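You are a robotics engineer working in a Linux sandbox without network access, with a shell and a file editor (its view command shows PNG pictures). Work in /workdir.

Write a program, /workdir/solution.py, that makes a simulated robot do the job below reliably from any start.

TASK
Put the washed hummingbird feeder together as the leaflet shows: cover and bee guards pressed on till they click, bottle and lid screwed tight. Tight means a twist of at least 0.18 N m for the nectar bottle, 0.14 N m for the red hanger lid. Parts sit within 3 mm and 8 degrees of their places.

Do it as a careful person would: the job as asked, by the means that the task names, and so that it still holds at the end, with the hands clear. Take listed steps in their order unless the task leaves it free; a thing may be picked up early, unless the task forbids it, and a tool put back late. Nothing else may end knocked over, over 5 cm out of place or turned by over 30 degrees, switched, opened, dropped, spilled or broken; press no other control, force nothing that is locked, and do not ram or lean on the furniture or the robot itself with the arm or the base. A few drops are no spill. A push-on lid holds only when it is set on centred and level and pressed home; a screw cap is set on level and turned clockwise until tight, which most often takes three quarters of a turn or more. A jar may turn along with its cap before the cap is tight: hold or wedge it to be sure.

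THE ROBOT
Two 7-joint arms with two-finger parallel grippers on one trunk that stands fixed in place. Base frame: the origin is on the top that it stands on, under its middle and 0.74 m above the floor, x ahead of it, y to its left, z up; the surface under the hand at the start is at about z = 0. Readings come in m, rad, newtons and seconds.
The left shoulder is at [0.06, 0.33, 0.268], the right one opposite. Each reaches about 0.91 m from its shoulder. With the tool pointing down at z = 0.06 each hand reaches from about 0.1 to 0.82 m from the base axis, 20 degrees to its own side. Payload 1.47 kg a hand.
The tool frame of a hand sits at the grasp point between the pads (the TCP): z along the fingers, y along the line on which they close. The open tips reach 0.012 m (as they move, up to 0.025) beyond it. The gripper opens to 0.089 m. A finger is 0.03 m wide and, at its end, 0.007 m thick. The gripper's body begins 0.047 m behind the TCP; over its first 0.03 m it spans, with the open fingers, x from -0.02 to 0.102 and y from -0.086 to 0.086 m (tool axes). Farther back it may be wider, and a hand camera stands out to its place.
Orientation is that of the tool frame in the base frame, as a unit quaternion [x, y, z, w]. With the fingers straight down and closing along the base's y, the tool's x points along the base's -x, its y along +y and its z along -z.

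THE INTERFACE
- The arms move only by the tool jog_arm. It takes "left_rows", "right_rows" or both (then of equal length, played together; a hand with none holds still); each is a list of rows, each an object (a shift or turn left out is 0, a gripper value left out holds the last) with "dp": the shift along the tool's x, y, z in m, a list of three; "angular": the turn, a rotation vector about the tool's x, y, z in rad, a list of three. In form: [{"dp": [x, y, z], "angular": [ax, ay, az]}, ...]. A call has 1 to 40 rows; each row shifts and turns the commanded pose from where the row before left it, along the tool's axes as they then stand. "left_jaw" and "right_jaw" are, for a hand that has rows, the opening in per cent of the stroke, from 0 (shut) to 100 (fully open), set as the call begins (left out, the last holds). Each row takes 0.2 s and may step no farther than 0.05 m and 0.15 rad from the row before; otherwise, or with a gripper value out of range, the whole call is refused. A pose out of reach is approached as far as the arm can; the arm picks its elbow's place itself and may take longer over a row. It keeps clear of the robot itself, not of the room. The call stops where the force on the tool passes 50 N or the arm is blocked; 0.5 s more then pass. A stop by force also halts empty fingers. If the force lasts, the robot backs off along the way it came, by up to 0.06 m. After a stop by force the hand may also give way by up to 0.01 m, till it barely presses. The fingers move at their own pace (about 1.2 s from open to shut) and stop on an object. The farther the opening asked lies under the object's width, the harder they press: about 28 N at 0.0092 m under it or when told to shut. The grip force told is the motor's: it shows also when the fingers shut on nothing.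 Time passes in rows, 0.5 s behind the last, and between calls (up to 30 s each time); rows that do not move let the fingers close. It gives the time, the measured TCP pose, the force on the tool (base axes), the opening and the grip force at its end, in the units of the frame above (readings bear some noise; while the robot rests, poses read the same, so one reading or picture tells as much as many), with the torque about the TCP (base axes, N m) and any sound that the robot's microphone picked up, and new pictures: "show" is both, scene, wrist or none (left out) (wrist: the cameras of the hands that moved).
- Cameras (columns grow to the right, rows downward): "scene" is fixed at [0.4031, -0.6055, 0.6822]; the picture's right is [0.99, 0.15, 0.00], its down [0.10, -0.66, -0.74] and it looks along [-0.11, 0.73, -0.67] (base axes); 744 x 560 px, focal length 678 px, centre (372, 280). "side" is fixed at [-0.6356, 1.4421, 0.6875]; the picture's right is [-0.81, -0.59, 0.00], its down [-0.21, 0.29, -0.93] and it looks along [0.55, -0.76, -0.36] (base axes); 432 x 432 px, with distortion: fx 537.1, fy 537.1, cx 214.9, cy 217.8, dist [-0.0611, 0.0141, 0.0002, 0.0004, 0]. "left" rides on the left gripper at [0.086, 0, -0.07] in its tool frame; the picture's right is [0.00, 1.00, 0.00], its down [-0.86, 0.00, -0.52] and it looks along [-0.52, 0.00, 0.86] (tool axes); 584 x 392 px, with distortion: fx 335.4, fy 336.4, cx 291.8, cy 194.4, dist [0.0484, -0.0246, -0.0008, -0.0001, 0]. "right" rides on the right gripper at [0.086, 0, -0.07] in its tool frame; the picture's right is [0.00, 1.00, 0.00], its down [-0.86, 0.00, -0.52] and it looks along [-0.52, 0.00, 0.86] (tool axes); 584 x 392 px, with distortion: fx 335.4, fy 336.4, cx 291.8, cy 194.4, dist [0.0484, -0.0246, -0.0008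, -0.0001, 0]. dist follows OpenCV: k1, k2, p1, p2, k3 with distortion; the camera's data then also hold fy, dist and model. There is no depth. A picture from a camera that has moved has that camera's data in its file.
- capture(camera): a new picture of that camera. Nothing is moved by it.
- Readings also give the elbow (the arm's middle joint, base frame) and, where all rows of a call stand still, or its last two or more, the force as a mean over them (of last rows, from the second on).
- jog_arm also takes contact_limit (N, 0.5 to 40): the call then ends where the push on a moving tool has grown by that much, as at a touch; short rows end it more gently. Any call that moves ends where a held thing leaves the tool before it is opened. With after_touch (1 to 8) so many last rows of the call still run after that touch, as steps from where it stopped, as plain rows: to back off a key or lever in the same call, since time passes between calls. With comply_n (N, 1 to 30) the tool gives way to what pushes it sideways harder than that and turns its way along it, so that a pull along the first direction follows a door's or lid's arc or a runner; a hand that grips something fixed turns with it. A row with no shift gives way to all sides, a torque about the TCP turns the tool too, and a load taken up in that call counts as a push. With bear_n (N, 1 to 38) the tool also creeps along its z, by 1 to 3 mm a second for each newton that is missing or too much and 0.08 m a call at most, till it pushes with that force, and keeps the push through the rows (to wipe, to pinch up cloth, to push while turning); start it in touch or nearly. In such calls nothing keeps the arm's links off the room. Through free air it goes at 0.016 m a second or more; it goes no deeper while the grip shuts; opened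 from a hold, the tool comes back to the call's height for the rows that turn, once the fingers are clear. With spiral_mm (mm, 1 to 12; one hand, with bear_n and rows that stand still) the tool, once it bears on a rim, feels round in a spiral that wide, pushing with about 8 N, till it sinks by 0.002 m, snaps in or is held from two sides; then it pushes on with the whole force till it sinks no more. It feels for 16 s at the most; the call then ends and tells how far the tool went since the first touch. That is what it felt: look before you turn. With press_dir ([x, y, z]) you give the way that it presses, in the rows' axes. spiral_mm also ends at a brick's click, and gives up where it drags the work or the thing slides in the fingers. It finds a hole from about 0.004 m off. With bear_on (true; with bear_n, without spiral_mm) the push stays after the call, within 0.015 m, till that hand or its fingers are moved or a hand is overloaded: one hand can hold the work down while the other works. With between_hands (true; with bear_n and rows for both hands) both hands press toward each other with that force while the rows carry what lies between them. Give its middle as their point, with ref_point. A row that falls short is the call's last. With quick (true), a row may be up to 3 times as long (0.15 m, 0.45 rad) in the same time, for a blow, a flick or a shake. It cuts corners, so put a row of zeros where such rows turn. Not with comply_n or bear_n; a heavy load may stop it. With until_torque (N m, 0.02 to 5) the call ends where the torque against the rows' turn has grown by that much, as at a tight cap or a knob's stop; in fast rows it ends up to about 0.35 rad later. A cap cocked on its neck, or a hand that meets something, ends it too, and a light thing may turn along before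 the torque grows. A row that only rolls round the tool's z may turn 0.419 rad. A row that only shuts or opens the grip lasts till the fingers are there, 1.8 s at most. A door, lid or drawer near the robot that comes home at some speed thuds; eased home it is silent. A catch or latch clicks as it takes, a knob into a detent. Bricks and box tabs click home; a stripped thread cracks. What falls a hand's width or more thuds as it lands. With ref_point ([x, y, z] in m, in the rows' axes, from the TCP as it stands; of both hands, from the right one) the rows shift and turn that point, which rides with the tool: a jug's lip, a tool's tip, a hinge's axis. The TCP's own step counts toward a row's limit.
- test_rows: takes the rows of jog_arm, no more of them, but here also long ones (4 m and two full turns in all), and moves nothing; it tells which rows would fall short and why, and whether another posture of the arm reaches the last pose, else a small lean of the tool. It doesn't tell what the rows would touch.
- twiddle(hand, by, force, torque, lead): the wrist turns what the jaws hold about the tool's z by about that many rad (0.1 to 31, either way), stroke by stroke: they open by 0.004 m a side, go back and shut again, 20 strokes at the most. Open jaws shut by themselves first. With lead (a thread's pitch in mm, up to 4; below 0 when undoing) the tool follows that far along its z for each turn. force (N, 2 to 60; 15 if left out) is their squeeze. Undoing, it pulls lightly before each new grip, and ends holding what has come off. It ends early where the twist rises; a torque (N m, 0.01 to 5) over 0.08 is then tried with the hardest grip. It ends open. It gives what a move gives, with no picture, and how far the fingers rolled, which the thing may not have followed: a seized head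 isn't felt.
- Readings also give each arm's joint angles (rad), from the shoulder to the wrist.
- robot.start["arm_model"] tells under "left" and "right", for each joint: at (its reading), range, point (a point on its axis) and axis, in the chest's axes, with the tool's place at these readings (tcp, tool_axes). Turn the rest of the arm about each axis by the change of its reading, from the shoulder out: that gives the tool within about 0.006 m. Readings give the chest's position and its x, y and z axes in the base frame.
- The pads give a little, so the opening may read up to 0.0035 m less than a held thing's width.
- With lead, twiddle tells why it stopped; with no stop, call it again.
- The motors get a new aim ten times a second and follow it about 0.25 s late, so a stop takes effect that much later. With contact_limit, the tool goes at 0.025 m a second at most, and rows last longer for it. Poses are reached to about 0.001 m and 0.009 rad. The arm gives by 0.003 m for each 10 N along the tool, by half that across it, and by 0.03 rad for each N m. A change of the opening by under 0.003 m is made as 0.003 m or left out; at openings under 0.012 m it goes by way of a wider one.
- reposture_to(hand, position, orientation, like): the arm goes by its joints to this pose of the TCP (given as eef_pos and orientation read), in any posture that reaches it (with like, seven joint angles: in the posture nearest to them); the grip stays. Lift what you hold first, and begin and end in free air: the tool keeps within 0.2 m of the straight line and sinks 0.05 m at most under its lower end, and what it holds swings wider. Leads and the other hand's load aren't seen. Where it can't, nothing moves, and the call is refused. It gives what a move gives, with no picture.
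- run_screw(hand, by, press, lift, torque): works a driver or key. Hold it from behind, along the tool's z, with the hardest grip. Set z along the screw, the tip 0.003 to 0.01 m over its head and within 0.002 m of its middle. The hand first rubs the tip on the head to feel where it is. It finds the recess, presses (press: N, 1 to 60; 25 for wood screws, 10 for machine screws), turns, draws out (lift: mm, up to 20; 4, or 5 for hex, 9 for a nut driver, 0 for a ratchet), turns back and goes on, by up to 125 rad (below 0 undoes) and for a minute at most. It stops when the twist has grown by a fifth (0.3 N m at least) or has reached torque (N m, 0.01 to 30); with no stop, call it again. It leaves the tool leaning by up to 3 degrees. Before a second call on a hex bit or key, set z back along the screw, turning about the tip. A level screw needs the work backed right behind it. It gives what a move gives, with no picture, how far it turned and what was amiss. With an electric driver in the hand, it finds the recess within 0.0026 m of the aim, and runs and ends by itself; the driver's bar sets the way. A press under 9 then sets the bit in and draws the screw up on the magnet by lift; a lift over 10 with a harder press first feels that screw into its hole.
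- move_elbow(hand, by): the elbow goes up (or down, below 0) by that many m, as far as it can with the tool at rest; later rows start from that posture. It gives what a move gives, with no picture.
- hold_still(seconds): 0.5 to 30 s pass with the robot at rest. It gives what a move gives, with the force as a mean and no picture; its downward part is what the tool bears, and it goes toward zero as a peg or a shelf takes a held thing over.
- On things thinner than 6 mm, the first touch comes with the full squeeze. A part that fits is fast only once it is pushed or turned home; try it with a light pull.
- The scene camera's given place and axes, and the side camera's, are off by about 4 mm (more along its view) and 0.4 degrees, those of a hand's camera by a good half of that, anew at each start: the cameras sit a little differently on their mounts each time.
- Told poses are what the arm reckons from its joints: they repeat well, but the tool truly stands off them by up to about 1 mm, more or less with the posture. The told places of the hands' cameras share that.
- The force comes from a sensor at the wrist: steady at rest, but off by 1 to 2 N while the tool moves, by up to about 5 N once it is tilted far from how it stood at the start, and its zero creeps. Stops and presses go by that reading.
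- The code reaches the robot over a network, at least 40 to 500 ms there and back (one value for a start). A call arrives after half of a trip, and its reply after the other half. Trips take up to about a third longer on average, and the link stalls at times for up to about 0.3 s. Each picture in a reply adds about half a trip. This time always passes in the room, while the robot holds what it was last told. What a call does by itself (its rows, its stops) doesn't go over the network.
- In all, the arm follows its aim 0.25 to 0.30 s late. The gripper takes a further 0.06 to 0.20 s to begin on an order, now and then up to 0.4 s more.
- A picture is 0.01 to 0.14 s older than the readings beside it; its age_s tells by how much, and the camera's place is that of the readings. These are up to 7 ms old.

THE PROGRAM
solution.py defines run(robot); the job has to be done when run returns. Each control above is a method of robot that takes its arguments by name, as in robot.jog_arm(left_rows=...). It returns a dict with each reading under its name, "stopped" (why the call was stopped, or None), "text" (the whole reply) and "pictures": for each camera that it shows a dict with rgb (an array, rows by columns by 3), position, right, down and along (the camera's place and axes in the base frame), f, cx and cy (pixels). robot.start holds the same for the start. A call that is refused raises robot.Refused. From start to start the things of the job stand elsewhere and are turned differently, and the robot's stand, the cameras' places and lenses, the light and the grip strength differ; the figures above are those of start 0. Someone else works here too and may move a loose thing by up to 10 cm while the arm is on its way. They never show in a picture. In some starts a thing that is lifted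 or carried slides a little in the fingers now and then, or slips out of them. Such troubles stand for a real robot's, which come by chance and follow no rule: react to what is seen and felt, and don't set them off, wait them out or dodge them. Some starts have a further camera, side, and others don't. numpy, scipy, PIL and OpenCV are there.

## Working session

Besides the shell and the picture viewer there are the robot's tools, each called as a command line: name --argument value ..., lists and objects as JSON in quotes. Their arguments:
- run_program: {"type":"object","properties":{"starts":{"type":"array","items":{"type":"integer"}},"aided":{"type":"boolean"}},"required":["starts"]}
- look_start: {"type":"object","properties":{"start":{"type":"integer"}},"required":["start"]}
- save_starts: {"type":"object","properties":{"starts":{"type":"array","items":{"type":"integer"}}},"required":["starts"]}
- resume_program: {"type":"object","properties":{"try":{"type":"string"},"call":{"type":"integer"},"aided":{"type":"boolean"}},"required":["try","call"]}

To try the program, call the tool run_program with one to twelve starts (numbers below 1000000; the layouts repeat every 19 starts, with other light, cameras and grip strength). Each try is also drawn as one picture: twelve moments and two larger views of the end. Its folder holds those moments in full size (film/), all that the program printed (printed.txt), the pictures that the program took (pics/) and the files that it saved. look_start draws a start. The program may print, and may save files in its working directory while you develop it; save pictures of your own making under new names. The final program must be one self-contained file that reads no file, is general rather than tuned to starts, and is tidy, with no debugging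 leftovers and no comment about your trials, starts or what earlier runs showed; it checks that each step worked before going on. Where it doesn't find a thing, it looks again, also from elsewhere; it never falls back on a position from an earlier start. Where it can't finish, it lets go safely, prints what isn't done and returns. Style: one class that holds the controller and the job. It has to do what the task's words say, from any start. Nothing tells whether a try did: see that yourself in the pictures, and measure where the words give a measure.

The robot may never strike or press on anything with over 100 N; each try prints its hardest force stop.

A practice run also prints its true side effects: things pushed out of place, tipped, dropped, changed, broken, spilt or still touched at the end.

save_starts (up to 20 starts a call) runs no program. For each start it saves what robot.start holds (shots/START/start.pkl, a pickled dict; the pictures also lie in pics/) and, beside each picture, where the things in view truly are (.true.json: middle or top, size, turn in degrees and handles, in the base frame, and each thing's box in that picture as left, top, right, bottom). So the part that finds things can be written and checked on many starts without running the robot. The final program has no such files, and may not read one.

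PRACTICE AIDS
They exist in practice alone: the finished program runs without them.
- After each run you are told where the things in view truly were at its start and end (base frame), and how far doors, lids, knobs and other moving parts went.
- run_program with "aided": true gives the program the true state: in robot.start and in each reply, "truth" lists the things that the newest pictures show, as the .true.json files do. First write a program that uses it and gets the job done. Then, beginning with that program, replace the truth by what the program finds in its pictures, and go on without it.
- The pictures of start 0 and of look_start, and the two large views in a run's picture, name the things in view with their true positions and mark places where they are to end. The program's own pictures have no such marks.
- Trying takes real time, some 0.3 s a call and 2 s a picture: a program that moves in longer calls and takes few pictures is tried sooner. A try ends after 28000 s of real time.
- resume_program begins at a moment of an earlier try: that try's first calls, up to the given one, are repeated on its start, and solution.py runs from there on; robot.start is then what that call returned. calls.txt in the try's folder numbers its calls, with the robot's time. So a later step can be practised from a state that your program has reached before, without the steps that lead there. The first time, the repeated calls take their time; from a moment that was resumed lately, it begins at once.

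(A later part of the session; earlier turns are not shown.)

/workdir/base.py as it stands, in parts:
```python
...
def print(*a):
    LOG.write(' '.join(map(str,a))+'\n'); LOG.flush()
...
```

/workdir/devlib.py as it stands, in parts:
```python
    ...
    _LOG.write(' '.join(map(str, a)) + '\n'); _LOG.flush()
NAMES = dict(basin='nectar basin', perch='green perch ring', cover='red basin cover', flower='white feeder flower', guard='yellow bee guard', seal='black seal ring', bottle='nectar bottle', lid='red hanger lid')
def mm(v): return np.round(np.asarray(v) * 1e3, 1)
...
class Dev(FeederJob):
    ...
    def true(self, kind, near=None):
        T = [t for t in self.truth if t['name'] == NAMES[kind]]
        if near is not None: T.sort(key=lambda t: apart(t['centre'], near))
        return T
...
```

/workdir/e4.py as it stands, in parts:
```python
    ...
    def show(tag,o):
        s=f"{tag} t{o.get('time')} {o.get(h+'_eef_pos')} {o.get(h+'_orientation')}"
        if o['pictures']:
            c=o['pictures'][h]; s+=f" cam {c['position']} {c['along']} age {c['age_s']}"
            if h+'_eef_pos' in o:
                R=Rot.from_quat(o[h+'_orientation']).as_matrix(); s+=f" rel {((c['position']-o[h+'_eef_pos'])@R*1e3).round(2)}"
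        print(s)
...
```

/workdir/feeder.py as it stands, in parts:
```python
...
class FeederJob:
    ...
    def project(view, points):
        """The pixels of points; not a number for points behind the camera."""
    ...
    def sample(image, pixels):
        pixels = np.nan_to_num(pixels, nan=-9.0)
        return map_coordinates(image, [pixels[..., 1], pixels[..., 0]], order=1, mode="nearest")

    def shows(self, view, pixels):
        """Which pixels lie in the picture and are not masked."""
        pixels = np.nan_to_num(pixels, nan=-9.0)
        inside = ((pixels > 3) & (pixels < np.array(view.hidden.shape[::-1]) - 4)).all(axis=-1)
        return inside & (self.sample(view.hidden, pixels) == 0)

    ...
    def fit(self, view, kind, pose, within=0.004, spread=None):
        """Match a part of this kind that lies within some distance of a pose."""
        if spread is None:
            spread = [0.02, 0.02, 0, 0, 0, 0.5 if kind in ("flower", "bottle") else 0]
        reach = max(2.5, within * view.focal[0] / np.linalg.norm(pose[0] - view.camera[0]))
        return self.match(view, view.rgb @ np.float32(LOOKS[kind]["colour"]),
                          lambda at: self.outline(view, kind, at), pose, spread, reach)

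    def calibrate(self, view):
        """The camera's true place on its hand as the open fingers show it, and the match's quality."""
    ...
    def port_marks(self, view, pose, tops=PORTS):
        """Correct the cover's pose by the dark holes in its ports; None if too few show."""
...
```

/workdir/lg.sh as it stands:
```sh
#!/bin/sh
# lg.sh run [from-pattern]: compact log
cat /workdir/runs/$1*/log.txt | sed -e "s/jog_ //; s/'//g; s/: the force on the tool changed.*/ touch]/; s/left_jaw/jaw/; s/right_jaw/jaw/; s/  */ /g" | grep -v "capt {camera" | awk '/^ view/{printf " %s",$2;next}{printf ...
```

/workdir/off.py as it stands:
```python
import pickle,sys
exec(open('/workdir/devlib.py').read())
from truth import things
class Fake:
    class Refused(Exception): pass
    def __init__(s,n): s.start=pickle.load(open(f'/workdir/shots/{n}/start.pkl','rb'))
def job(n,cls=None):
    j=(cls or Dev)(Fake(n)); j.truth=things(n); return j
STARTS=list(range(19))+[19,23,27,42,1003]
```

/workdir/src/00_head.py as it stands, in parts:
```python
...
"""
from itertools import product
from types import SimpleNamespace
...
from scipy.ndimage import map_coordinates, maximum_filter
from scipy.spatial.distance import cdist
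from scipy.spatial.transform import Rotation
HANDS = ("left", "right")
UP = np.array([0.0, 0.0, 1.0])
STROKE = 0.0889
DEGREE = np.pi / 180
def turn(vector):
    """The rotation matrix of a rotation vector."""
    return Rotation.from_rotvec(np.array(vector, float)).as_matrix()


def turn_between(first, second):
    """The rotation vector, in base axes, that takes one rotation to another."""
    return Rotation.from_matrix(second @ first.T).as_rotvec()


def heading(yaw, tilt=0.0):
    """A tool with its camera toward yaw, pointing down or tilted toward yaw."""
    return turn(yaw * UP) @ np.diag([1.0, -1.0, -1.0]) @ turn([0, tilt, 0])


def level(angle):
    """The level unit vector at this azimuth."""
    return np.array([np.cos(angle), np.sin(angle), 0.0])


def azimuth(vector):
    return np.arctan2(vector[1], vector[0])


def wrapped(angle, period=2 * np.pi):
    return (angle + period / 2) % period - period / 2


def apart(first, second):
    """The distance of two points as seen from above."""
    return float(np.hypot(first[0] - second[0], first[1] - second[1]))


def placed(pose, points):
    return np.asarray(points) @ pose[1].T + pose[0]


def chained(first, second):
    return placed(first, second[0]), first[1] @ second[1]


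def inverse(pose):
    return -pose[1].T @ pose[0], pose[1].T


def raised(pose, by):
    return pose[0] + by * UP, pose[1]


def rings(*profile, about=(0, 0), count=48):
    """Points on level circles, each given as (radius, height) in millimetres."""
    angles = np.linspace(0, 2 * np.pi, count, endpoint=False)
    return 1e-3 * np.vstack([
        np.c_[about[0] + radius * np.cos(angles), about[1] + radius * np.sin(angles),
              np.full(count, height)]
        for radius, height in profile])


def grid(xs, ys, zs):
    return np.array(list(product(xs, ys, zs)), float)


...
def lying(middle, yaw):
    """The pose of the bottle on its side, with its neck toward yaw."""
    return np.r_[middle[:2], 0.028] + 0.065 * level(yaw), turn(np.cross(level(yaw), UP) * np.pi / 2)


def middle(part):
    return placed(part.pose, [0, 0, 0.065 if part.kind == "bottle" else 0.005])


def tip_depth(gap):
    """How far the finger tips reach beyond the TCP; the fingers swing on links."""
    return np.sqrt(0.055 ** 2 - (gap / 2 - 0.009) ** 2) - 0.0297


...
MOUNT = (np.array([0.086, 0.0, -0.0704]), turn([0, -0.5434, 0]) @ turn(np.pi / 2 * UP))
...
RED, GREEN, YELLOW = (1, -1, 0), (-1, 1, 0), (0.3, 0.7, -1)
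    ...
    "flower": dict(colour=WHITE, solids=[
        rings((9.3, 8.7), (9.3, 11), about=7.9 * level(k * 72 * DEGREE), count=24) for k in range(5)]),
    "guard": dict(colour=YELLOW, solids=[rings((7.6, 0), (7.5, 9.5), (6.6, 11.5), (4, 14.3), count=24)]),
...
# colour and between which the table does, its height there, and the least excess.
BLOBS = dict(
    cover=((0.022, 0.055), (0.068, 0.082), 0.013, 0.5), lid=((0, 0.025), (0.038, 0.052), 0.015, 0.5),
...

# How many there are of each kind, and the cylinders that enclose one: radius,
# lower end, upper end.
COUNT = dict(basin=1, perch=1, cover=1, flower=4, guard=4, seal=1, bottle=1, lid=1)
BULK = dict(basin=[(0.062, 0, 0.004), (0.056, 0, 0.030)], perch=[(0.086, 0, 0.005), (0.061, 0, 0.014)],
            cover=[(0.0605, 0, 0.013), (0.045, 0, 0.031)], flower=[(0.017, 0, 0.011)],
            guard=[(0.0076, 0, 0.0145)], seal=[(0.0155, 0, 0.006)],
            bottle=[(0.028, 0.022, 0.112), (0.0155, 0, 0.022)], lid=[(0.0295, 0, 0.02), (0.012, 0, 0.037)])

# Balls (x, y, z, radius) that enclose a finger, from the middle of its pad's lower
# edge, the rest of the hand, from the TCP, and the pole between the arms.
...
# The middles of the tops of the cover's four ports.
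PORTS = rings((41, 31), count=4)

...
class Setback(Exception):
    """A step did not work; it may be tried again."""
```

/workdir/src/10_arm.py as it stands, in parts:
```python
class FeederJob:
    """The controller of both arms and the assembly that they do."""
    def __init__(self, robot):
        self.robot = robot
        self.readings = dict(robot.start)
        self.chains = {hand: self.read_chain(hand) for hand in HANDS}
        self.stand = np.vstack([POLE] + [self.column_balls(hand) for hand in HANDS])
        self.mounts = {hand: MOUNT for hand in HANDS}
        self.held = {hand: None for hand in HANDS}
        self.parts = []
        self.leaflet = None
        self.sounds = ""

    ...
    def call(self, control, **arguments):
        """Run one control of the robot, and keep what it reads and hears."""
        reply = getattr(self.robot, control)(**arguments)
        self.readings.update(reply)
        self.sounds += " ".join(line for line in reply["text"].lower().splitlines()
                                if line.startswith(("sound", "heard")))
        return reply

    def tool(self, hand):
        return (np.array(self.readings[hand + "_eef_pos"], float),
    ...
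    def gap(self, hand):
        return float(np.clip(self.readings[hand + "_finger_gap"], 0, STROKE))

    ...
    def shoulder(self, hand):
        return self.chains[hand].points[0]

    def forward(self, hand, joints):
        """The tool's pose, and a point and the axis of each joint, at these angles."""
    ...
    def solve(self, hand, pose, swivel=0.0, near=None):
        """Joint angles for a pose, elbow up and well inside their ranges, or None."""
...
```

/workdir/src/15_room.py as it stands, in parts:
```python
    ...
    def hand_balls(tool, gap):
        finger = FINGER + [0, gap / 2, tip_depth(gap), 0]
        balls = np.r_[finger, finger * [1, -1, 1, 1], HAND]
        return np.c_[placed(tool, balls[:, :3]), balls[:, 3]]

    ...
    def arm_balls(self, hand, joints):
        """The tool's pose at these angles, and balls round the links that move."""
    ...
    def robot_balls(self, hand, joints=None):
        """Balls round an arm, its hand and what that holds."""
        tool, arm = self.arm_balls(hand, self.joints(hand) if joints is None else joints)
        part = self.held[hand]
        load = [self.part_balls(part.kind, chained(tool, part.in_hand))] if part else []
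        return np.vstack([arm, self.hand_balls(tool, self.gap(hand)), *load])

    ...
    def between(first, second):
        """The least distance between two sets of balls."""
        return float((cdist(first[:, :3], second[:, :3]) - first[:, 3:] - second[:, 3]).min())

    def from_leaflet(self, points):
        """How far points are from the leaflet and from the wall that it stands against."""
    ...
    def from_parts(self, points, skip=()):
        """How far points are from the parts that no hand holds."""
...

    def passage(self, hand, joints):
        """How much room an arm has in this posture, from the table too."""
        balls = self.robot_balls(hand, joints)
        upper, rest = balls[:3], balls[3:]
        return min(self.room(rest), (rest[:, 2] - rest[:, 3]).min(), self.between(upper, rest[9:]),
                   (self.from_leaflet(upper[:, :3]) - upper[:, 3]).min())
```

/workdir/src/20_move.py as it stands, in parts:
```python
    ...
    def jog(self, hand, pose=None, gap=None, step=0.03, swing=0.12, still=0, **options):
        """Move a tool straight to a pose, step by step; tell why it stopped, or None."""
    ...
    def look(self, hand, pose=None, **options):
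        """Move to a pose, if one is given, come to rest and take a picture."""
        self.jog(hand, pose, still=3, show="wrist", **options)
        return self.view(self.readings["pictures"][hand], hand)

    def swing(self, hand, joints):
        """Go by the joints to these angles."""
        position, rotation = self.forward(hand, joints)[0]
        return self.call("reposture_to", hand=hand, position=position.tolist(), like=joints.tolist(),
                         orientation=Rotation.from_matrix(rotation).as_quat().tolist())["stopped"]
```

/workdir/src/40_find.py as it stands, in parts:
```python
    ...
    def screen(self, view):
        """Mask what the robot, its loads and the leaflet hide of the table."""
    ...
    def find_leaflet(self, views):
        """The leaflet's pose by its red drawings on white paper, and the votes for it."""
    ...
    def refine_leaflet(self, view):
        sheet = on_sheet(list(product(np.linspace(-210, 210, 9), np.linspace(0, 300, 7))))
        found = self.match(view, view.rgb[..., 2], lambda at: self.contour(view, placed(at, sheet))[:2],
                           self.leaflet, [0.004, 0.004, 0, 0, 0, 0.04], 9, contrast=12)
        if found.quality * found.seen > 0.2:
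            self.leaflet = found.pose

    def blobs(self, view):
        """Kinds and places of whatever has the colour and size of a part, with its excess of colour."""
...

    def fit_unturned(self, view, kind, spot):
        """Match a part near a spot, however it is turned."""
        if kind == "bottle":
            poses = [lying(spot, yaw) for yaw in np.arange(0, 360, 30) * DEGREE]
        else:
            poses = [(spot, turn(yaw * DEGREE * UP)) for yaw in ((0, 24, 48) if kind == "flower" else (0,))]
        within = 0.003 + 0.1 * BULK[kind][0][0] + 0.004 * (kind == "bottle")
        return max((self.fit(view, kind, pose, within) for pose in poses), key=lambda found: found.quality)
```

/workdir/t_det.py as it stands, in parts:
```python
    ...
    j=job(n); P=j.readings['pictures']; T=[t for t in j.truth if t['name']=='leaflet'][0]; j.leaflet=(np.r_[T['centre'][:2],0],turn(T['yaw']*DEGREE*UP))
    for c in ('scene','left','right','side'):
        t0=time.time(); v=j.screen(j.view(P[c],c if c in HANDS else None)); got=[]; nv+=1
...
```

```bash
cd /workdir && sed -i "s/('scene','left','right','side')/('scene','left','right')/; s/            if e<(/            if m.seen<.55: got.append(t); continue\n            if e<(/" t_det.py && python3 t_det.py
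```

```text
1.1520325243473053
== basin 40 FP 216 FN ['7sc', '10ri']
  low q [(6.7, 0.42, 0.86, 8, 1003, 'le', 553, -17), (3.1, 0.57, 0.76, 7, 42, 'le', 598, -1), (6.6, 0.58, 0.83, 17, 9, 'ri', 474, 22), (4.0, 0.6, 0.79, 9, 6, 'le', 454, -33), (5.5, 0.65, 0.83, 14, 4, 'le', 597, 0), (3.8, 0.66, 1.0, 13, 27, 'sc', 358, 237), (3.6, 0.67, 0.68, 9, 0, 'sc', 341, 228)]
  low st [(3.1, 0.57, 0.76, 7, 42, 'le', 598, -1), (3.5, 0.72, 1.0, 11, 19, 'sc', 345, 233), (3.6, 0.67, 0.68, 9, 0, 'sc', 341, 228), (3.8, 0.66, 1.0, 13, 27, 'sc', 358, 237)]
  FP [(2.5, 0.7, 0.65, 17, 1003, 'ri', 795, 55), (4.3, 0.33, 0.74, 10, 7, 'sc', 194, 97), (6.1, 0.31, 0.56, 4, 16, 'sc', 100, 555), (2.5, 0.25, 0.82, 2, 23, 'le', 573, 13), (8.2, 0.21, 0.87, 2, 4, 'ri', 796, -288), (7.6, 0.2, 1.0, 2, 19, 'sc', 369, 35), (9.9, 0.18, 0.75, 1, 14, 'ri', 555, 115), (6.1, 0.17, 1.0, 2, 0, 'sc', 358, 41)]
== perch 18 FP 100 FN []
  low q [(3.4, 0.42, 0.88, 6, 7, 'sc', 222, 145), (7.9, 0.54, 0.89, 13, 1003, 'le', 830, 61), (3.2, 0.58, 0.71, 8, 17, 'sc', 250, 268), (3.7, 0.61, 0.88, 9, 13, 'sc', 227, -130), (6.7, 0.76, 0.61, 16, 1003, 'ri', 820, 67), (4.9, 0.77, 0.6, 12, 19, 'sc', 315, 497), (6.5, 0.79, 1.0, 15, 15, 'le', 821, 60)]
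  low st [(3.2, 0.58, 0.71, 8, 17, 'sc', 250, 268), (3.4, 0.42, 0.88, 6, 7, 'sc', 222, 145), (3.7, 0.61, 0.88, 9, 13, 'sc', 227, -130), (4.1, 0.84, 0.78, 11, 8, 'sc', 201, 484)]
  FP [(7.6, 0.16, 0.63, 0, 6, 'ri', 695, 150), (1.2, 0.16, 0.64, 1, 10, 'sc', 247, 443), (6.3, 0.16, 1.0, 1, 23, 'ri', 814, -111), (6.8, 0.14, 1.0, 1, 4, 'ri', 806, -117), (5.6, 0.14, 1.0, 1, 7, 'sc', 465, -263), (2.2, 0.13, 0.95, 1, 9, 'le', 519, -160), (5.8, 0.12, 1.0, 1, 6, 'le', 725, 151), (8.9, 0.12, 0.76, 1, 9, 'sc', 508, -159)]
== cover 35 FP 18 FN ['9le']
  low q [(2.7, 0.48, 0.71, 19, 19, 'sc', 178, -165), (3.3, 0.5, 0.68, 20, 7, 'le', 469, -255), (1.8, 0.52, 1.0, 17, 0, 'sc', 174, -167), (3.6, 0.54, 1.0, 23, 13, 'sc', 638, 4), (3.3, 0.54, 1.0, 30, 42, 'ri', 835, -115), (3.2, 0.55, 1.0, 40, 9, 'ri', 506, -149), (2.3, 0.58, 1.0, 14, 7, 'sc', 467, -257)]
  low st [(1.8, 0.52, 1.0, 17, 0, 'sc', 174, -167), (1.8, 0.71, 0.78, 18, 14, 'le', 599, -62), (2.1, 0.71, 1.0, 23, 27, 'sc', 314, 77), (2.3, 0.58, 1.0, 14, 7, 'sc', 467, -257)]
  FP [(1.5, 0.21, 0.64, 1, 16, 'sc', 481, 68), (1.1, 0.18, 0.89, 1, 23, 'le', 845, 48), (1.2, 0.17, 0.77, 0, 4, 'le', 843, 49), (1.2, 0.17, 1.0, 1, 15, 'sc', 285, 106), (1.0, 0.17, 1.0, 1, 42, 'le', 849, 51), (1.0, 0.14, 1.0, 1, 14, 'sc', 644, 137), (1.1, 0.12, 1.0, 1, 7, 'sc', 283, -392), (1.0, 0.11, 1.0, 1, 14, 'le', 641, 145)]
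== flower 180 FP 209 FN ['7sc', '17sc']
  low q [(2.2, 0.78, 1.0, 87, 7, 'sc', 228, -216), (2.8, 0.97, 1.0, 73, 18, 'ri', 537, 86), (2.9, 1.0, 1.0, 96, 0, 'sc', 550, 148), (2.8, 1.0, 1.0, 99, 0, 'sc', 415, 100), (2.8, 1.0, 1.0, 96, 0, 'sc', 489, 155), (2.5, 1.0, 0.58, 92, 0, 'sc', 616, 376), (3.0, 1.0, 1.0, 93, 0, 'le', 611, 371)]
  low st [(1.4, 1.0, 1.0, 71, 17, 'sc', 539, 287), (1.5, 1.0, 1.0, 72, 17, 'sc', 383, 353), (1.7, 1.0, 0.67, 64, 27, 'sc', 250, 276), (1.8, 1.0, 1.0, 62, 15, 'ri', 821, -166)]
  FP [(2.6, 0.88, 0.67, 47, 2, 'sc', 284, -144), (2.6, 0.86, 1.0, 69, 7, 'sc', 236, 110), (2.7, 0.85, 0.57, 54, 16, 'sc', 385, -122), (1.3, 0.8, 1.0, 24, 9, 'sc', 626, -249), (2.3, 0.75, 1.0, 56, 7, 'sc', 206, 145), (2.2, 0.75, 0.67, 65, 7, 'sc', 163, 30), (1.7, 0.75, 1.0, 31, 8, 'sc', 380, -83), (2.1, 0.74, 1.0, 27, 1, 'sc', 389, -153)]
== guard 196 FP 1 FN ['4sc', '16sc']
  low q [(1.7, 0.45, 1.0, 35, 10, 'sc', 547, 213), (1.0, 0.45, 1.0, 12, 13, 'le', 846, 117), (1.6, 0.6, 1.0, 18, 9, 'le', 824, 108), (2.2, 0.6, 1.0, 34, 10, 'sc', 337, 85), (2.5, 0.65, 1.0, 44, 42, 'sc', 723, 52), (3.0, 0.65, 1.0, 20, 42, 'le', 724, 59), (1.7, 0.7, 1.0, 33, 1, 'sc', 523, 1)]
  low st [(1.0, 0.45, 1.0, 12, 13, 'le', 846, 117), (1.3, 0.95, 1.0, 44, 16, 'sc', 333, 40), (1.3, 1.0, 1.0, 32, 14, 'sc', 650, 98), (1.5, 0.9, 1.0, 14, 13, 'ri', 839, 15)]
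  FP [(1.2, 0.15, 1.0, 2, 9, 'le', 508, -134)]
== seal 38 FP 198 FN []
  low q [(1.1, 0.15, 0.8, 3, 4, 'ri', 671, 118), (3.5, 0.57, 1.0, 11, 18, 'sc', 341, -150), (3.9, 0.73, 1.0, 14, 17, 'ri', 394, -395), (2.8, 0.74, 0.72, 27, 12, 'sc', 89, -36), (4.1, 0.75, 1.0, 13, 4, 'le', 691, 119), (4.2, 0.75, 1.0, 18, 13, 'le', 745, -10), (4.2, 0.78, 1.0, 14, 13, 'ri', 753, -11)]
  low st [(1.1, 0.15, 0.8, 3, 4, 'ri', 671, 118), (2.8, 0.74, 0.72, 27, 12, 'sc', 89, -36), (2.8, 0.91, 1.0, 12, 5, 'sc', 229, -193), (3.0, 0.93, 1.0, 25, 14, 'sc', 759, -188)]
  FP [(2.1, 0.67, 1.0, 21, 6, 'sc', 246, -151), (3.3, 0.67, 1.0, 57, 27, 'sc', 300, 93), (2.2, 0.64, 1.0, 38, 17, 'sc', 259, 338), (1.8, 0.61, 1.0, 13, 1, 'sc', 306, 431), (1.8, 0.61, 1.0, 15, 5, 'sc', 274, 328), (1.6, 0.59, 1.0, 10, 15, 'sc', 889, 94), (1.4, 0.57, 1.0, 15, 5, 'sc', 335, 210), (1.3, 0.57, 1.0, 19, 5, 'sc', 259, 194)]
== bottle 48 FP 219 FN []
  low q [(3.6, 0.32, 1.0, 2, 13, 'ri', 581, -216), (4.3, 0.34, 1.0, 3, 14, 'le', 569, 96), (2.7, 0.46, 0.81, 7, 13, 'le', 562, -214), (4.0, 0.52, 0.77, 11, 19, 'le', 357, 9), (3.9, 0.54, 0.91, 10, 19, 'ri', 359, 12), (2.4, 0.54, 1.0, 16, 42, 'sc', 782, -290), (5.1, 0.58, 1.0, 19, 14, 'ri', 548, 88)]
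  low st [(1.9, 0.65, 0.68, 8, 6, 'le', 614, -62), (2.1, 0.79, 0.7, 13, 9, 'le', 672, -210), (2.2, 0.9, 1.0, 12, 42, 'ri', 785, -285), (2.4, 0.54, 1.0, 16, 42, 'sc', 782, -290)]
  FP [(4.0, 0.5, 0.85, 11, 7, 'sc', 202, 75), (1.8, 0.47, 0.77, 9, 0, 'sc', 336, 188), (3.4, 0.4, 0.66, 1, 6, 'sc', 670, 207), (2.7, 0.36, 1.0, 4, 3, 'sc', 412, 250), (3.3, 0.36, 0.67, 17, 14, 'sc', 350, 42), (1.8, 0.35, 0.93, 6, 13, 'sc', 265, -124), (1.9, 0.33, 1.0, 2, 4, 'le', 553, 17), (2.2, 0.32, 1.0, 1, 4, 'sc', 594, -18)]
== lid 39 FP 49 FN []
  low q [(2.8, 0.69, 1.0, 15, 23, 'le', 856, 79), (2.8, 0.77, 1.0, 21, 42, 'le', 866, 79), (3.5, 0.78, 1.0, 35, 4, 'sc', 861, 82), (2.7, 0.78, 1.0, 39, 10, 'sc', 376, 149), (2.8, 0.87, 1.0, 14, 7, 'sc', 315, -397), (2.3, 0.87, 1.0, 26, 27, 'sc', 141, -34), (3.5, 0.88, 1.0, 25, 3, 'sc', 368, -138)]
  low st [(2.3, 0.87, 1.0, 26, 27, 'sc', 141, -34), (2.6, 1.0, 1.0, 24, 6, 'ri', 608, -248), (2.6, 1.0, 1.0, 25, 9, 'le', 651, 59), (2.7, 0.78, 1.0, 39, 10, 'sc', 376, 149)]
  FP [(1.8, 0.44, 1.0, 9, 6, 'le', 685, 176), (1.9, 0.37, 0.63, 14, 10, 'sc', 211, 143), (1.5, 0.37, 0.98, 8, 14, 'le', 584, -34), (1.6, 0.37, 1.0, 13, 15, 'sc', 356, 202), (2.1, 0.34, 0.7, 17, 13, 'ri', 615, 21), (1.8, 0.33, 1.0, 10, 13, 'le', 617, 31), (2.0, 0.33, 1.0, 9, 14, 'ri', 579, -94), (1.3, 0.33, 0.71, 2, 19, 'sc', 164, -146)]
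```

```bash
cd /workdir && W=260 ./lg.sh 017 | grep -v "TRUE\|fit " | head -90; ls runs/017*; cat runs/017*/printed.txt | tail -20
```

```text
2 t426 {jaw: 71.99} l [364.1 250.3 120.4] yaw29 z[0.1 0. ] F[-0.1, 0.0, -0.3] T[0.0, -0.01, 0.0] gap64.0/0.0 
3 t429 {contact_limit: 3} l [364.4 249.9 105.5] yaw29 z[0.1 0. ] F[-0.2, -0.1, 0.3] T[0.02, 0.0, -0.01] gap64.0/0.1 ["stopped in row 10 (left hand) touch]
4 t431 {jaw: 0.0} l [364.4 250. 105.5] yaw29 z[ 0.1 -0.1] F[0.2, -0.1, -0.1] T[0.01, 0.01, -0.01] gap58.1/26.3 
5 t433 {bear_n: 30, bear_on: True} l [367.5 249.3 105.7] yaw29 z[0.1 0. ] F[-9.7, 2.5, 29.2] T[0.08, 0.39, -0.02] gap58.1/26.9 
 yaws [-30.0, -156.0, -119.0, -91.0, 179.0] rel 126.0 -37.0 [0.367, 0.249, 0.015] tilt 0 [0.0, 0.037]
7 t437 {bear_n: 30, until_torque: 0.3} l [368. 249.4 105.8] yaw24 z[0.2 0. ] F[-1.9, 0.4, 2.4] T[0.02, 0.03, -0.01] gap58.1/26.9 [stopped in row 6 (left hand): the torque grew by the amount asked; the commanded pose is now the measured one]
 yaws [-30.0, -161.0, -120.0, -91.0, 179.0] rel 131.0 -41.0 [0.368, 0.249, 0.015] tilt 0 [0.0, 0.037]
9 t439 l [368.4 249.1 105.8] yaw24 z[0.3 0.1] F[-0.4, 0.5, 0.5] T[0.05, 0.01, -0.02] gap57.8/26.1 
10 t441 {bear_n: 30, until_torque: 0.35} l [372.3 248.7 105.9] yaw19 z[0.5 0.1] F[-1.9, 0.1, 2.5] T[0.01, 0.17, 0.0] gap57.8/26.7 [stopped in row 6 (left hand): the torque grew by the amount asked; the commanded pose is now the measured one]
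 yaws [-30.0, -166.0, -123.0, -93.0, 177.0] rel 136.0 -43.0 [0.372, 0.248, 0.015] tilt 0 [0.0, 0.037]
12 t444 l [372.4 248.7 106. ] yaw19 z[0.5 0.1] F[-0.6, -0.1, 0.5] T[0.01, -0.04, -0.01] gap57.8/26.5 
13 t445 {jaw: 84.36} l [372.5 248.7 106. ] yaw19 z[0.5 0.1] F[-0.2, 0.0, 0.0] T[0.02, -0.03, -0.01] gap75.2/0.0 
14 t446 l [372.5 249.3 215.2] yaw19 z[0.5 0.1] F[0.1, -0.2, -0.4] T[0.03, 0.0, -0.02] gap75.2/0.1 
15 t449 repo l [372.1 249. 220.3] yaw77 z[ 0.2 -0. ] F[-0.1, -0.1, -0.4] T[0.01, -0.01, -0.02] gap75.2/0.0 q[ 0.24 -0.5 0.01 2.54 0.01 1.11 1.6 ] 
16 t450 l [372. 249. 220.1] yaw77 z[ 0.2 -0. ] F[0.0, -0.1, -0.3] T[0.01, 0.0, -0.01] gap75.2/0.1  v001
17 t453 repo l [143.8 -22.3 220. ] yaw-77 z[0.2 0. ] F[0.1, -0.1, -0.2] T[0.01, 0.01, -0.01] gap75.2/0.0 q[ 1.3 -0.35 0.04 2.42 0.01 1.08 -0.01] 
18 t454 repo l [143.6 -22.2 130.1] yaw-77 z[0.1 0.2] F[-0.1, -0.2, -0.3] T[0.02, -0.01, -0.01] gap75.2/0.1 q[ 1.28 -0.21 0.06 2.57 0.01 0.78 -0.01] 
19 t456 {jaw: 89.99} l [144.1 -21.6 63.3] yaw-77 z[-0.3 -0.2] F[-0.1, 0.0, -0.3] T[-0.01, -0.01, -0.01] gap80.5/0.0  v002
20 t458 l [143.7 -23.4 23.2] yaw-76 z[ 0.4 -0. ] F[0.1, 0.0, -0.2] T[0.01, 0.01, -0.01] gap80.5/0.0 
21 t460 {jaw: 0.0} l [143.7 -23.4 23.3] yaw-76 z[ 0.4 -0. ] F[0.0, 0.0, 0.1] T[0.0, 0.01, -0.01] gap58.7/26.8 
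22 t462 l [143.7 -23.4 23.3] yaw-76 z[ 0.4 -0. ] F[0.1, 0.0, 0.1] T[0.01, 0.01, -0.01] gap58.7/27.1  v003
23 t464 l [144.3 -23. 83.8] yaw-77 z[-0.2 0.3] F[0.2, -0.2, -0.6] T[0.02, 0.03, -0.01] gap58.7/27.0  v004
24 t466 l [144.3 -21.7 229.2] yaw-77 z[-0.1 0.4] F[0.0, 0.0, -0.8] T[0.0, 0.0, -0.01] gap58.7/27.5 
25 t469 repo l [372.2 250.8 230. ] yaw77 z[-0. -0.2] F[0.0, -0.2, -0.4] T[0.02, -0.01, -0.01] gap58.7/27.4 q[ 0.25 -0.51 -0. 2.51 0. 1.14 1.6 ] 
26 t471 l [371.8 249.9 205.3] yaw77 z[ 0.1 -0.1] F[-0.2, -0.1, -0.4] T[0.01, -0.02, -0.01] gap58.7/26.9  v005
27 t472 l [371.7 251. 181.5] yaw77 z[ 0.1 -0.1] F[0.0, -0.2, -0.3] T[0.02, 0.0, -0.01] gap58.7/26.8 
 fine [-0.5 0.7 6.2]
28 t474 l [372.7 250.2 180.1] yaw77 z[-0.4 0.3] F[0.1, -0.2, -0.3] T[0.03, 0.01, -0.01] gap58.7/26.9 
 fine [ 0.5 -0.1 4.8]
29 t475 l [372.5 250.5 179. ] yaw78 z[ 0.1 -0.1] F[0.1, 0.0, -0.2] T[0.0, 0.01, 0.0] gap58.7/27.2 
 fine [0.3 0.2 3.7]
30 t476 l [372.5 250.5 179. ] yaw78 z[ 0.1 -0.1] F[0.0, 0.0, -0.3] T[-0.01, 0.01, 0.0] gap58.7/27.2  v006
31 t479 {contact_limit: 4} l [372.7 250. 170.7] yaw78 z[-0.2 0. ] F[0.0, -0.4, 0.7] T[0.05, 0.13, 0.0] gap58.7/27.9 ["stopped in row 7 (left hand) touch]
 part at [372.5 249.6 147.4] r[ -0.3 -0. 123.7]
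 yaws [124.0, -166.0, -123.0, -93.0, 178.0] rel -70.0 -43.0 [0.372, 0.249, 0.015] tilt 0 [0.147, 0.184]
33 t486 {bear_n: 8, until_torque: 0.07} l [373.2 249.6 169. ] yaw-163 z[ 0.4 -0.1] F[-2.4, 0.3, 8.2] T[0.09, 0.11, 0.02] gap58.7/27.1 
 yaws [-117.0, -166.0, -123.0, -93.0, 177.0] rel 49.0 -43.0 [0.374, 0.25, 0.015] tilt 0 [0.146, 0.183]
35 t488 {jaw: 84.36} l [373.1 249.6 169. ] yaw-163 z[ 0.4 -0.1] F[0.1, -0.1, -0.2] T[0.0, 0.01, 0.0] gap74.9/0.0 
36 t491 l [372.7 250.4 165.5] yaw78 z[0.2 0.1] F[0.1, 0.0, -0.1] T[0.0, 0.0, 0.0] gap74.9/0.1 
37 t492 l [372.5 248.8 168.7] yaw77 z[0.3 0.2] F[0.0, -0.1, -0.4] T[0.0, -0.01, 0.0] gap74.9/0.0 
38 t495 {jaw: 0.0} l [372.8 248.8 169. ] yaw77 z[0.3 0.1] F[0.2, 0.0, -0.1] T[-0.01, 0.01, 0.0] gap58.4/27.5 
39 t505 {bear_n: 8, until_torque: 0.07} l [375.5 248.2 167.5] yaw-163 z[ 0.5 -0. ] F[1.7, -1.2, 9.8] T[-0.07, 0.08, 0.02] gap58.1/27.2 
 yaws [4.0, -171.0, -128.0, -98.0, 172.0] rel 175.0 -43.0 [0.374, 0.248, 0.015] tilt 0 [0.145, 0.181]
41 t508 {jaw: 84.36} l [375.2 248.2 167.5] yaw-163 z[ 0.5 -0. ] F[0.0, -0.2, 0.0] T[0.02, 0.01, -0.01] gap75.2/0.0 
42 t511 l [372.8 249.1 162.2] yaw78 z[-0. -0.2] F[0.0, 0.0, -0.2] T[0.0, -0.01, 0.0] gap75.2/0.1 
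43 t512 l [375.3 248.2 167.2] yaw77 z[0. 0.] F[-0.1, 0.1, -0.3] T[-0.02, -0.01, -0.01] gap75.2/0.0 
44 t514 {jaw: 0.0} l [375.3 248.3 167.2] yaw77 z[0.2 0.3] F[-0.1, 0.0, 0.0] T[-0.01, -0.03, -0.01] gap58.7/27.1 
45 t523 {bear_n: 8, until_torque: 0.07} l [376. 248.1 165.8] yaw-163 z[ 0.4 -0.1] F[-2.5, -0.4, 8.3] T[0.04, 0.08, 0.02] gap58.7/27.1 
 yaws [123.0, -172.0, -129.0, -99.0, 171.0] rel -65.0 -43.0 [0.377, 0.248, 0.015] tilt 0 [0.143, 0.18]
47 t525 {jaw: 84.36} l [376. 248.1 165.9] yaw-163 z[ 0.4 -0.1] F[0.1, 0.0, -0.2] T[0.01, 0.01, 0.0] gap74.9/0.0 
48 t528 l [375.6 248.7 162.2] yaw78 z[0.3 0.2] F[0.3, 0.3, 0.2] T[-0.04, 0.02, 0.0] gap74.9/0.1 
49 t529 l [376. 248.1 165.9] yaw78 z[0.2 0.1] F[0.0, 0.0, -0.4] T[0.0, 0.01, -0.01] gap74.9/0.0 
50 t531 {jaw: 0.0} l [375.9 247.8 166.1] yaw78 z[0.2 0.1] F[0.3, 0.0, -0.1] T[0.0, 0.0, -0.01] gap58.7/27.0 
51 t540 {bear_n: 8, until_torque: 0.07} l [378.1 247.1 164.3] yaw-163 z[ 0.6 -0. ] F[1.2, 0.3, 6.4] T[-0.04, 0.0, 0.02] gap58.7/27.2 
 yaws [-118.0, -174.0, -131.0, -101.0, 169.0] rel 56.0 -43.0 [0.378, 0.247, 0.015] tilt 0 [0.142, 0.179]
53 t542 {jaw: 84.36} l [378. 247.1 164.2] yaw-163 z[ 0.5 -0. ] F[0.0, 0.0, -0.3] T[0.0, 0.0, -0.01] gap75.2/0.0 
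54 t546 l [376. 247.8 159.8] yaw77 z[0.1 0.1] F[-0.1, 0.0, -0.2] T[-0.01, -0.03, -0.01] gap75.2/0.3 
55 t547 l [378.2 247.1 163.9] yaw77 z[0. 0.2] F[0.0, 0.1, -0.1] T[-0.02, 0.0, -0.01] gap75.2/0.1 
56 t549 {jaw: 0.0} l [378.2 247.1 163.9] yaw77 z[0. 0.2] F[0.0, 0.1, 0.2] T[-0.01, 0.0, 0.0] gap58.4/27.3 
57 t553 {bear_n: 8, until_torque: 0.07} l [379.2 246.7 163.5] yaw-28 z[ 0.4 -0.1] F[-0.8, -0.1, 0.6] T[-0.06, -0.01, -0.04] gap58.4/27.2 [stopped in row 14 (left hand): the torque grew by the amount asked; the commanded pose is now the measured one]
 yaws [138.0, -173.0, -130.0, -100.0, 170.0] rel -49.0 -43.0 [0.379, 0.247, 0.015] tilt 0 [0.141, 0.178]
59 t556 {bear_n: 15, bear_on: True} l [381. 246.3 163.2] yaw-28 z[ 0.8 -0.3] F[-3.6, 0.9, 14.7] T[-0.09, 0.11, -0.05] gap58.4/27.2 
 yaws [138.0, -173.0, -130.0, -100.0, 170.0] rel -49.0 -43.0 [0.381, 0.246, 0.015] tilt 0 [0.141, 0.178]
61 t561 {bear_n: 15, until_torque: 0.2} l [381.9 246.8 162.5] yaw-40 z[ 0.8 -0.5] F[-1.3, 0.4, 1.0] T[-0.01, 0.0, -0.01] gap58.1/26.4 [stopped in row 13 (left hand): the torque grew by the amount asked; the commanded pose is now the measured one]
 yaws [127.0, -173.0, -130.0, -100.0, 170.0] rel -60.0 -43.0 [0.381, 0.247, 0.015] tilt 0 [0.141, 0.178]
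63 t563 l [382. 246.7 162.6] yaw-40 z[ 0.8 -0.5] F[-1.1, 0.6, 0.3] T[-0.03, 0.0, 0.0] gap58.1/26.3 
64 t567 {bear_n: 15, until_torque: 0.25} l [386.1 245.8 162.4] yaw-49 z[ 1.4 -1.1] F[-1.1, 0.6, 0.7] T[-0.01, 0.07, -0.01] gap58.1/26.0 [stopped in row 9 (left hand): the torque grew by the amount asked; the commanded pose is now the measured one]
 yaws [118.0, -177.0, -133.0, -103.0, 167.0] rel -65.0 -44.0 [0.386, 0.246, 0.015] tilt 0 [0.141, 0.178]
66 t569 l [386.1 245.8 162.4] yaw-49 z[ 1.4 -1.1] F[-0.6, 0.1, 0.4] T[-0.03, 0.06, -0.01] gap58.1/26.2 
67 t571 l [386.1 245.8 162.4] yaw-49 z[ 1.4 -1.1] F[-0.5, 0.2, 0.5] T[-0.04, 0.05, -0.01] gap58.1/26.3  v007
68 t573 l [386.4 246.2 182.4] yaw-49 z[ 1.4 -1.1] F[-0.2, -0.1, -3.2] T[0.01, -0.04, 0.0] gap58.1/26.2  v008
70 t577 {contact_limit: 4} l [386.4 246.3 162.3] yaw-49 z[ 1.4 -1.1] F[-0.2, 0.0, -2.5] T[0.0, 0.03, -0.02] gap58.1/25.6 ["stopped in row 13 (left hand) touch]
71 t578 {jaw: 89.99} l [386.4 246.2 162.3] yaw-49 z[ 1.4 -1.1] F[0.2, -0.1, 0.1] T[0.01, 0.03, -0.01] gap80.5/0.1 
72 t580 l [386. 246.2 242.8] yaw-49 z[ 1.4 -1.1] F[0.0, -0.1, -0.3] T[0.0, 0.0, -0.01] gap80.5/0.1  v009
calls.txt
film
film.png
log.txt
pics
printed.txt
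solution.py
v001.pkl
v001.png
v002.pkl
v002.png
v003.pkl
v003.png
v004.pkl
v004.png
v005.pkl
v005.png
v006.pkl
v006.png
v007.pkl
v007.png
v008.pkl
v008.png
v009.pkl
v009.png
```

```bash
cd /workdir && python3 - <<'E'
s=open('/workdir/src/00_head.py').read()
old=s[s.index("BLOBS = dict("):s.index("# How many there are of each kind, and")]
s=s.replace(old,'''# Larger kinds come first.
BLOBS = dict(
    cover=((0.022, 0.055), (0.068, 0.082), 0.013, 0.6), lid=((0, 0.025), (0.038, 0.052), 0.015, 0.7),
    perch=((0.056, 0.062), (0.03, 0.05), 0.008, 0.22), basin=((0, 0.055), (0.068, 0.085), 0.015, 0.14),
    bottle=((0, 0.026), (0.06, 0.075), 0.028, 0.25), flower=((0.005, 0.014), (0.022, 0.032), 0.01, 0.45),
    guard=((0, 0.006), (0.014, 0.022), 0.008, 0.35), seal=((0.01, 0.015), (0.02, 0.027), 0.004, 0.6))

''')
s=s.replace('''# Balls (x, y, z, radius)''','''# How each kind is gripped: the height of the finger tips over its underside, the
# opening on the way to it, the opening asked for, the opening that then results,
# and how far over the grip the hand stays on its way there and back.
GRIPS = {kind: SimpleNamespace(tips=tips, open=wide, shut=shut, width=width, over=over)
         for kind, (tips, wide, shut, width, over) in dict(
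             basin=(0.015, 0.022, 0, 0.003, 0.09), perch=(0.007, 0.02, 0, 0.0053, 0.1),
             cover=(0.015, 0.052, 0, 0.04, 0.07), flower=(0.006, 0.046, 0.026, 0.0304, 0.06),
             guard=(0.003, 0.03, 0, 0.015, 0.06), seal=(0.0015, 0.045, 0, 0.0155, 0.06),
             bottle=(0, 0.08, 0, 0.056, 0.08), lid=(0.002, 0.08, 0, 0.0586, 0.07)).items()}

# The height of each kind on the feeder: where it may first touch, where it comes
# to rest when it is set on, and where it is when pressed or screwed home.
SEATS = {kind: SimpleNamespace(entry=entry, rest=rest, home=home) for kind, (entry, rest, home) in dict(
    perch=(0.03, 0.0035, 0.0035), cover=(0.03, 0.023, 0.022), flower=(0.053, 0.034, 0.034),
    guard=(0.053, 0.0466, 0.0454), seal=(0.0505, 0.035, 0.035), bottle=(0.0505, 0.0464, 0.04),
    lid=(0.152, 0.1474, 0.141)).items()}

# Balls (x, y, z, radius)''')
open('/workdir/src/00_head.py','w').write(s)

s=open('/workdir/src/10_arm.py').read()
s=s.replace('''        self.parts = []
        self.leaflet = None
''','''        self.calibrations = {hand: [] for hand in HANDS}
        self.parts = []
        self.numbers = count()
        self.missed = {}
        self.leaflet = None
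''')
s=s.replace('''        return reply

    def tool(''','''        for hand, part in self.held.items():
            if part and self.gap(hand) < GRIPS[part.kind].width - min(0.0035, 0.6 * GRIPS[part.kind].width):
                self.forget(part)
                raise Setback(f"the {part.kind} slipped out of the {hand} hand")
        return reply

    def tool(''')
open('/workdir/src/10_arm.py','w').write(s)
s=open('/workdir/src/00_head.py').read()
s=s.replace("from itertools import product","from itertools import count, product")
s=s.replace("def rings(*profile, about=(0, 0), count=48):","def rings(*profile, about=(0, 0), points=48):").replace("2 * np.pi, count, endpoint","2 * np.pi, points, endpoint").replace("np.full(count, height)","np.full(points, height)")
s=s.replace("count=24","points=24").replace("count=4)","points=4)")
open('/workdir/src/00_head.py','w').write(s)
for f in ('15_room','40_find'):
    s=open(f'/workdir/src/{f}.py').read().replace("count=1","points=1"); open(f'/workdir/src/{f}.py','w').write(s)

s=open('/workdir/src/20_move.py').read()
s=s.replace("count","number")
s+='''
    def align(self, hand, pose):
        """Close in on a pose from above till the tool stands right over it."""
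        for above in (0.006, 0.0045, 0.003, 0.0015, 0):
            self.jog(hand, raised(pose, above), step=0.015, still=2)
            if apart(self.tool(hand)[0], pose[0]) < 0.00035:
                break

    def lift(self, hand, by, **options):
        return self.jog(hand, raised(self.tool(hand), by), **options)

    def lower(self, hand, by, touch):
        """Go straight down, gently, till the tool touches with this force."""
        return self.lift(hand, -by, step=0.002, contact_limit=touch)

    # ------------------------------------------------------------------ travel

    def postures(self, hand, poses):
        """Joint angles, one set for each pose, in which the arm is clear of the room; or None."""
        if any(np.linalg.norm(placed(pose, [0, 0, -0.247]) - self.shoulder(hand)) > 0.71 for pose in poses):
            return None
        for swivel in (0, 0.5, -0.5, 1.0, -1.0, 1.5, -1.5):
            found = []
            for pose in poses:
                joints = self.solve(hand, pose, swivel, found[-1] if found else None)
                if joints is None or abs(joints[5]) < 0.3 or (found and np.abs(joints - found[-1]).max() > 1.2):
                    break
                tool, arm = self.arm_balls(hand, joints)
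                if min(self.arm_room(arm), self.between(arm[:3], self.hand_balls(tool, STROKE))) < 0.012:
                    break
                found.append(joints)
            else:
                return found
        return None

    def sweep(self, hand, first, second):
        """Postures close together along the way by the joints from one posture to another."""
        length = np.abs(second - first) @ [0.7, 0.7, 0.5, 0.6, 0.25, 0.3, 0.12]
        return np.linspace(first, second, int(length / 0.025) + 2)

    def detours(self, hand, joints):
        """Postures above this one or drawn back from it."""
        position, rotation = self.forward(hand, joints)[0]
        out = azimuth(position - self.shoulder(hand))
        found = [self.solve(hand, (position + by * UP, rotation), near=joints) for by in (0.05, 0.12, 0.25)]
        for reach, height in ((0.45, 0.2), (0.3, 0.2), (0.45, 0.38), (0.36, 0.5)):
            back = self.solve(hand, (self.shoulder(hand) * [1, 1, 0] + reach * level(out) + height * UP, heading(out)))
            found.append(None if back is None else np.r_[back[:6], joints[6]])
        return [joints for joints in found if joints is not None]

    def route(self, hand, goal, avoid=None):
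        """Postures through which an arm reaches a goal without touching anything, or None."""
        def room(joints):
            spare = self.passage(hand, joints)
            return spare if avoid is None else min(spare, self.between(self.robot_balls(hand, joints), avoid))

        @lru_cache(maxsize=None)
        def passable(first, second):
            way = self.sweep(hand, stops[first], stops[second])
            ends = [room(way[0]) if first == 0 else np.inf, room(way[-1]) if second == 1 else np.inf]
            steps = np.arange(len(way))
            needed = np.minimum(np.minimum(ends[0] - 0.002 + 0.002 * steps, ends[1] - 0.002 + 0.002 * steps[::-1]), 0.02)
            return all(room(way[index]) >= needed[index] for index in np.argsort(np.abs(steps - len(way) / 2) % 4))

        stops = [self.joints(hand), goal]
        if passable(0, 1):
            return [goal]
        stops += self.detours(hand, stops[0]) + self.detours(hand, goal)
        ways = [(0, *between, 1) for length in (1, 2) for between in permutations(range(2, len(stops)), length)]
        ways.sort(key=lambda way: np.linalg.norm(np.diff([stops[index] for index in way], axis=0), axis=1).sum() + 0.2 * len(way))
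        for way in ways:
            if all(passable(*leg) for leg in zip(way, way[1:])):
                return [stops[index] for index in way[1:]]
        return None

    def follow(self, hand, route):
        """Go through postures in hops short enough for the arm to keep to the checked way."""
        for goal in route:
            start = self.joints(hand)
            hops = int(np.abs(goal - start)[:6].max() / 1.0) + 1
            for joints in np.linspace(start, goal, hops + 1)[1:]:
                if self.swing(hand, joints):
                    raise Setback(f"the {hand} arm was stopped on its way")

    def make_way(self, hand, balls):
        """Park an arm, if need be, where it is well clear of these balls."""
        if self.between(self.robot_balls(hand), balls) > 0.05:
            return
        now, outward, options = self.joints(hand), np.sign(self.shoulder(hand)[1]), []
        for angle, (reach, height) in product((60, 90, 30, 0, 120, -30), ((0.33, 0.3), (0.33, 0.5), (0.55, 0.45))):
            out = outward * angle * DEGREE
            spot = self.shoulder(hand) * [1, 1, 0] + reach * level(out) + height * UP
            for joints in self.postures(hand, [(spot, heading(out))]) or ():
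                joints = np.r_[joints[:6], now[6] / 2]
                if self.passage(hand, joints) > 0.025:
                    options.append((min(self.between(self.robot_balls(hand, joints), balls), 0.25), joints))
        other = self.robot_balls(HANDS[hand == "left"])
        for _, joints in sorted(options, key=lambda option: -option[0]):
            route = self.route(hand, joints, other)
            if route:
                return self.follow(hand, route)
        raise Setback(f"the {hand} arm finds no place out of the way")

    def travel(self, hand, postures):
        """Bring an arm to the first of these postures, with the other arm clear of them all."""
        near = np.abs(postures[0] - self.joints(hand)).max() < 0.15
        route = [] if near else self.route(hand, postures[0])
        if route is None:
            raise Setback(f"the {hand} arm finds no free way")
        stops = [self.joints(hand), *route, *postures]
        way = [joints for leg in zip(stops, stops[1:]) for joints in self.sweep(hand, *leg)[::-4]]
        self.make_way(HANDS[hand == "left"], np.vstack([self.robot_balls(hand, joints) for joints in way]))
        self.follow(hand, route)

    def choose(self, options, gap, skip=(), margin=0.001):
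        """The cheapest of these (cost, hand, tool poses) that is free and in reach, with its postures."""
        ranked = []
        for cost, hand, poses in options:
            room = min(self.room(self.hand_balls(pose, gap), skip) for pose in poses)
            twist = np.linalg.norm(turn_between(self.tool(hand)[1], poses[0][1]))
            if room > margin:
                ranked.append((cost + 0.1 * twist + 60 * max(0.012 - room, 0), hand, poses))
        for _, hand, poses in sorted(ranked, key=lambda option: option[0]):
            postures = self.postures(hand, poses)
            if postures:
                return SimpleNamespace(hand=hand, poses=poses, postures=postures)
        return None
'''
open('/workdir/src/20_move.py','w').write(s)
s=open('/workdir/src/00_head.py').read()
s=s.replace("from itertools import count, product","from functools import lru_cache\nfrom itertools import count, permutations, product")
open('/workdir/src/00_head.py','w').write(s)

s=open('/workdir/src/15_room.py').read()
s=s[:s.index("    def passage")]+'''    def arm_room(self, arm):
        """How much room the links have; those at the shoulder sit on the stand."""
        return min(self.room(arm[3:]), (self.from_leaflet(arm[:3, :3]) - arm[:3, 3]).min())

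    def passage(self, hand, joints):
        """How much room an arm has in this posture, from the table and from itself too."""
        balls = self.robot_balls(hand, joints)
        return min(self.arm_room(balls), (balls[:, 2] - balls[:, 3]).min(), self.between(balls[:3], balls[12:]))
'''
open('/workdir/src/15_room.py','w').write(s)

s=open('/workdir/src/40_find.py').read()
s=s[:s.index("    def fit_unturned")]+'''    def fit_unturned(self, view, kind, spot):
        """Match a part near a spot, however it is turned."""
        if kind == "bottle":
            poses = [lying(spot, yaw) for yaw in np.arange(0, 360, 30) * DEGREE]
        else:
            poses = [(spot, turn(yaw * DEGREE * UP)) for yaw in ((0, 24, 48) if kind == "flower" else (0,))]
        within = 0.003 + 0.1 * BULK[kind][0][0] + 0.005 * (kind == "bottle")
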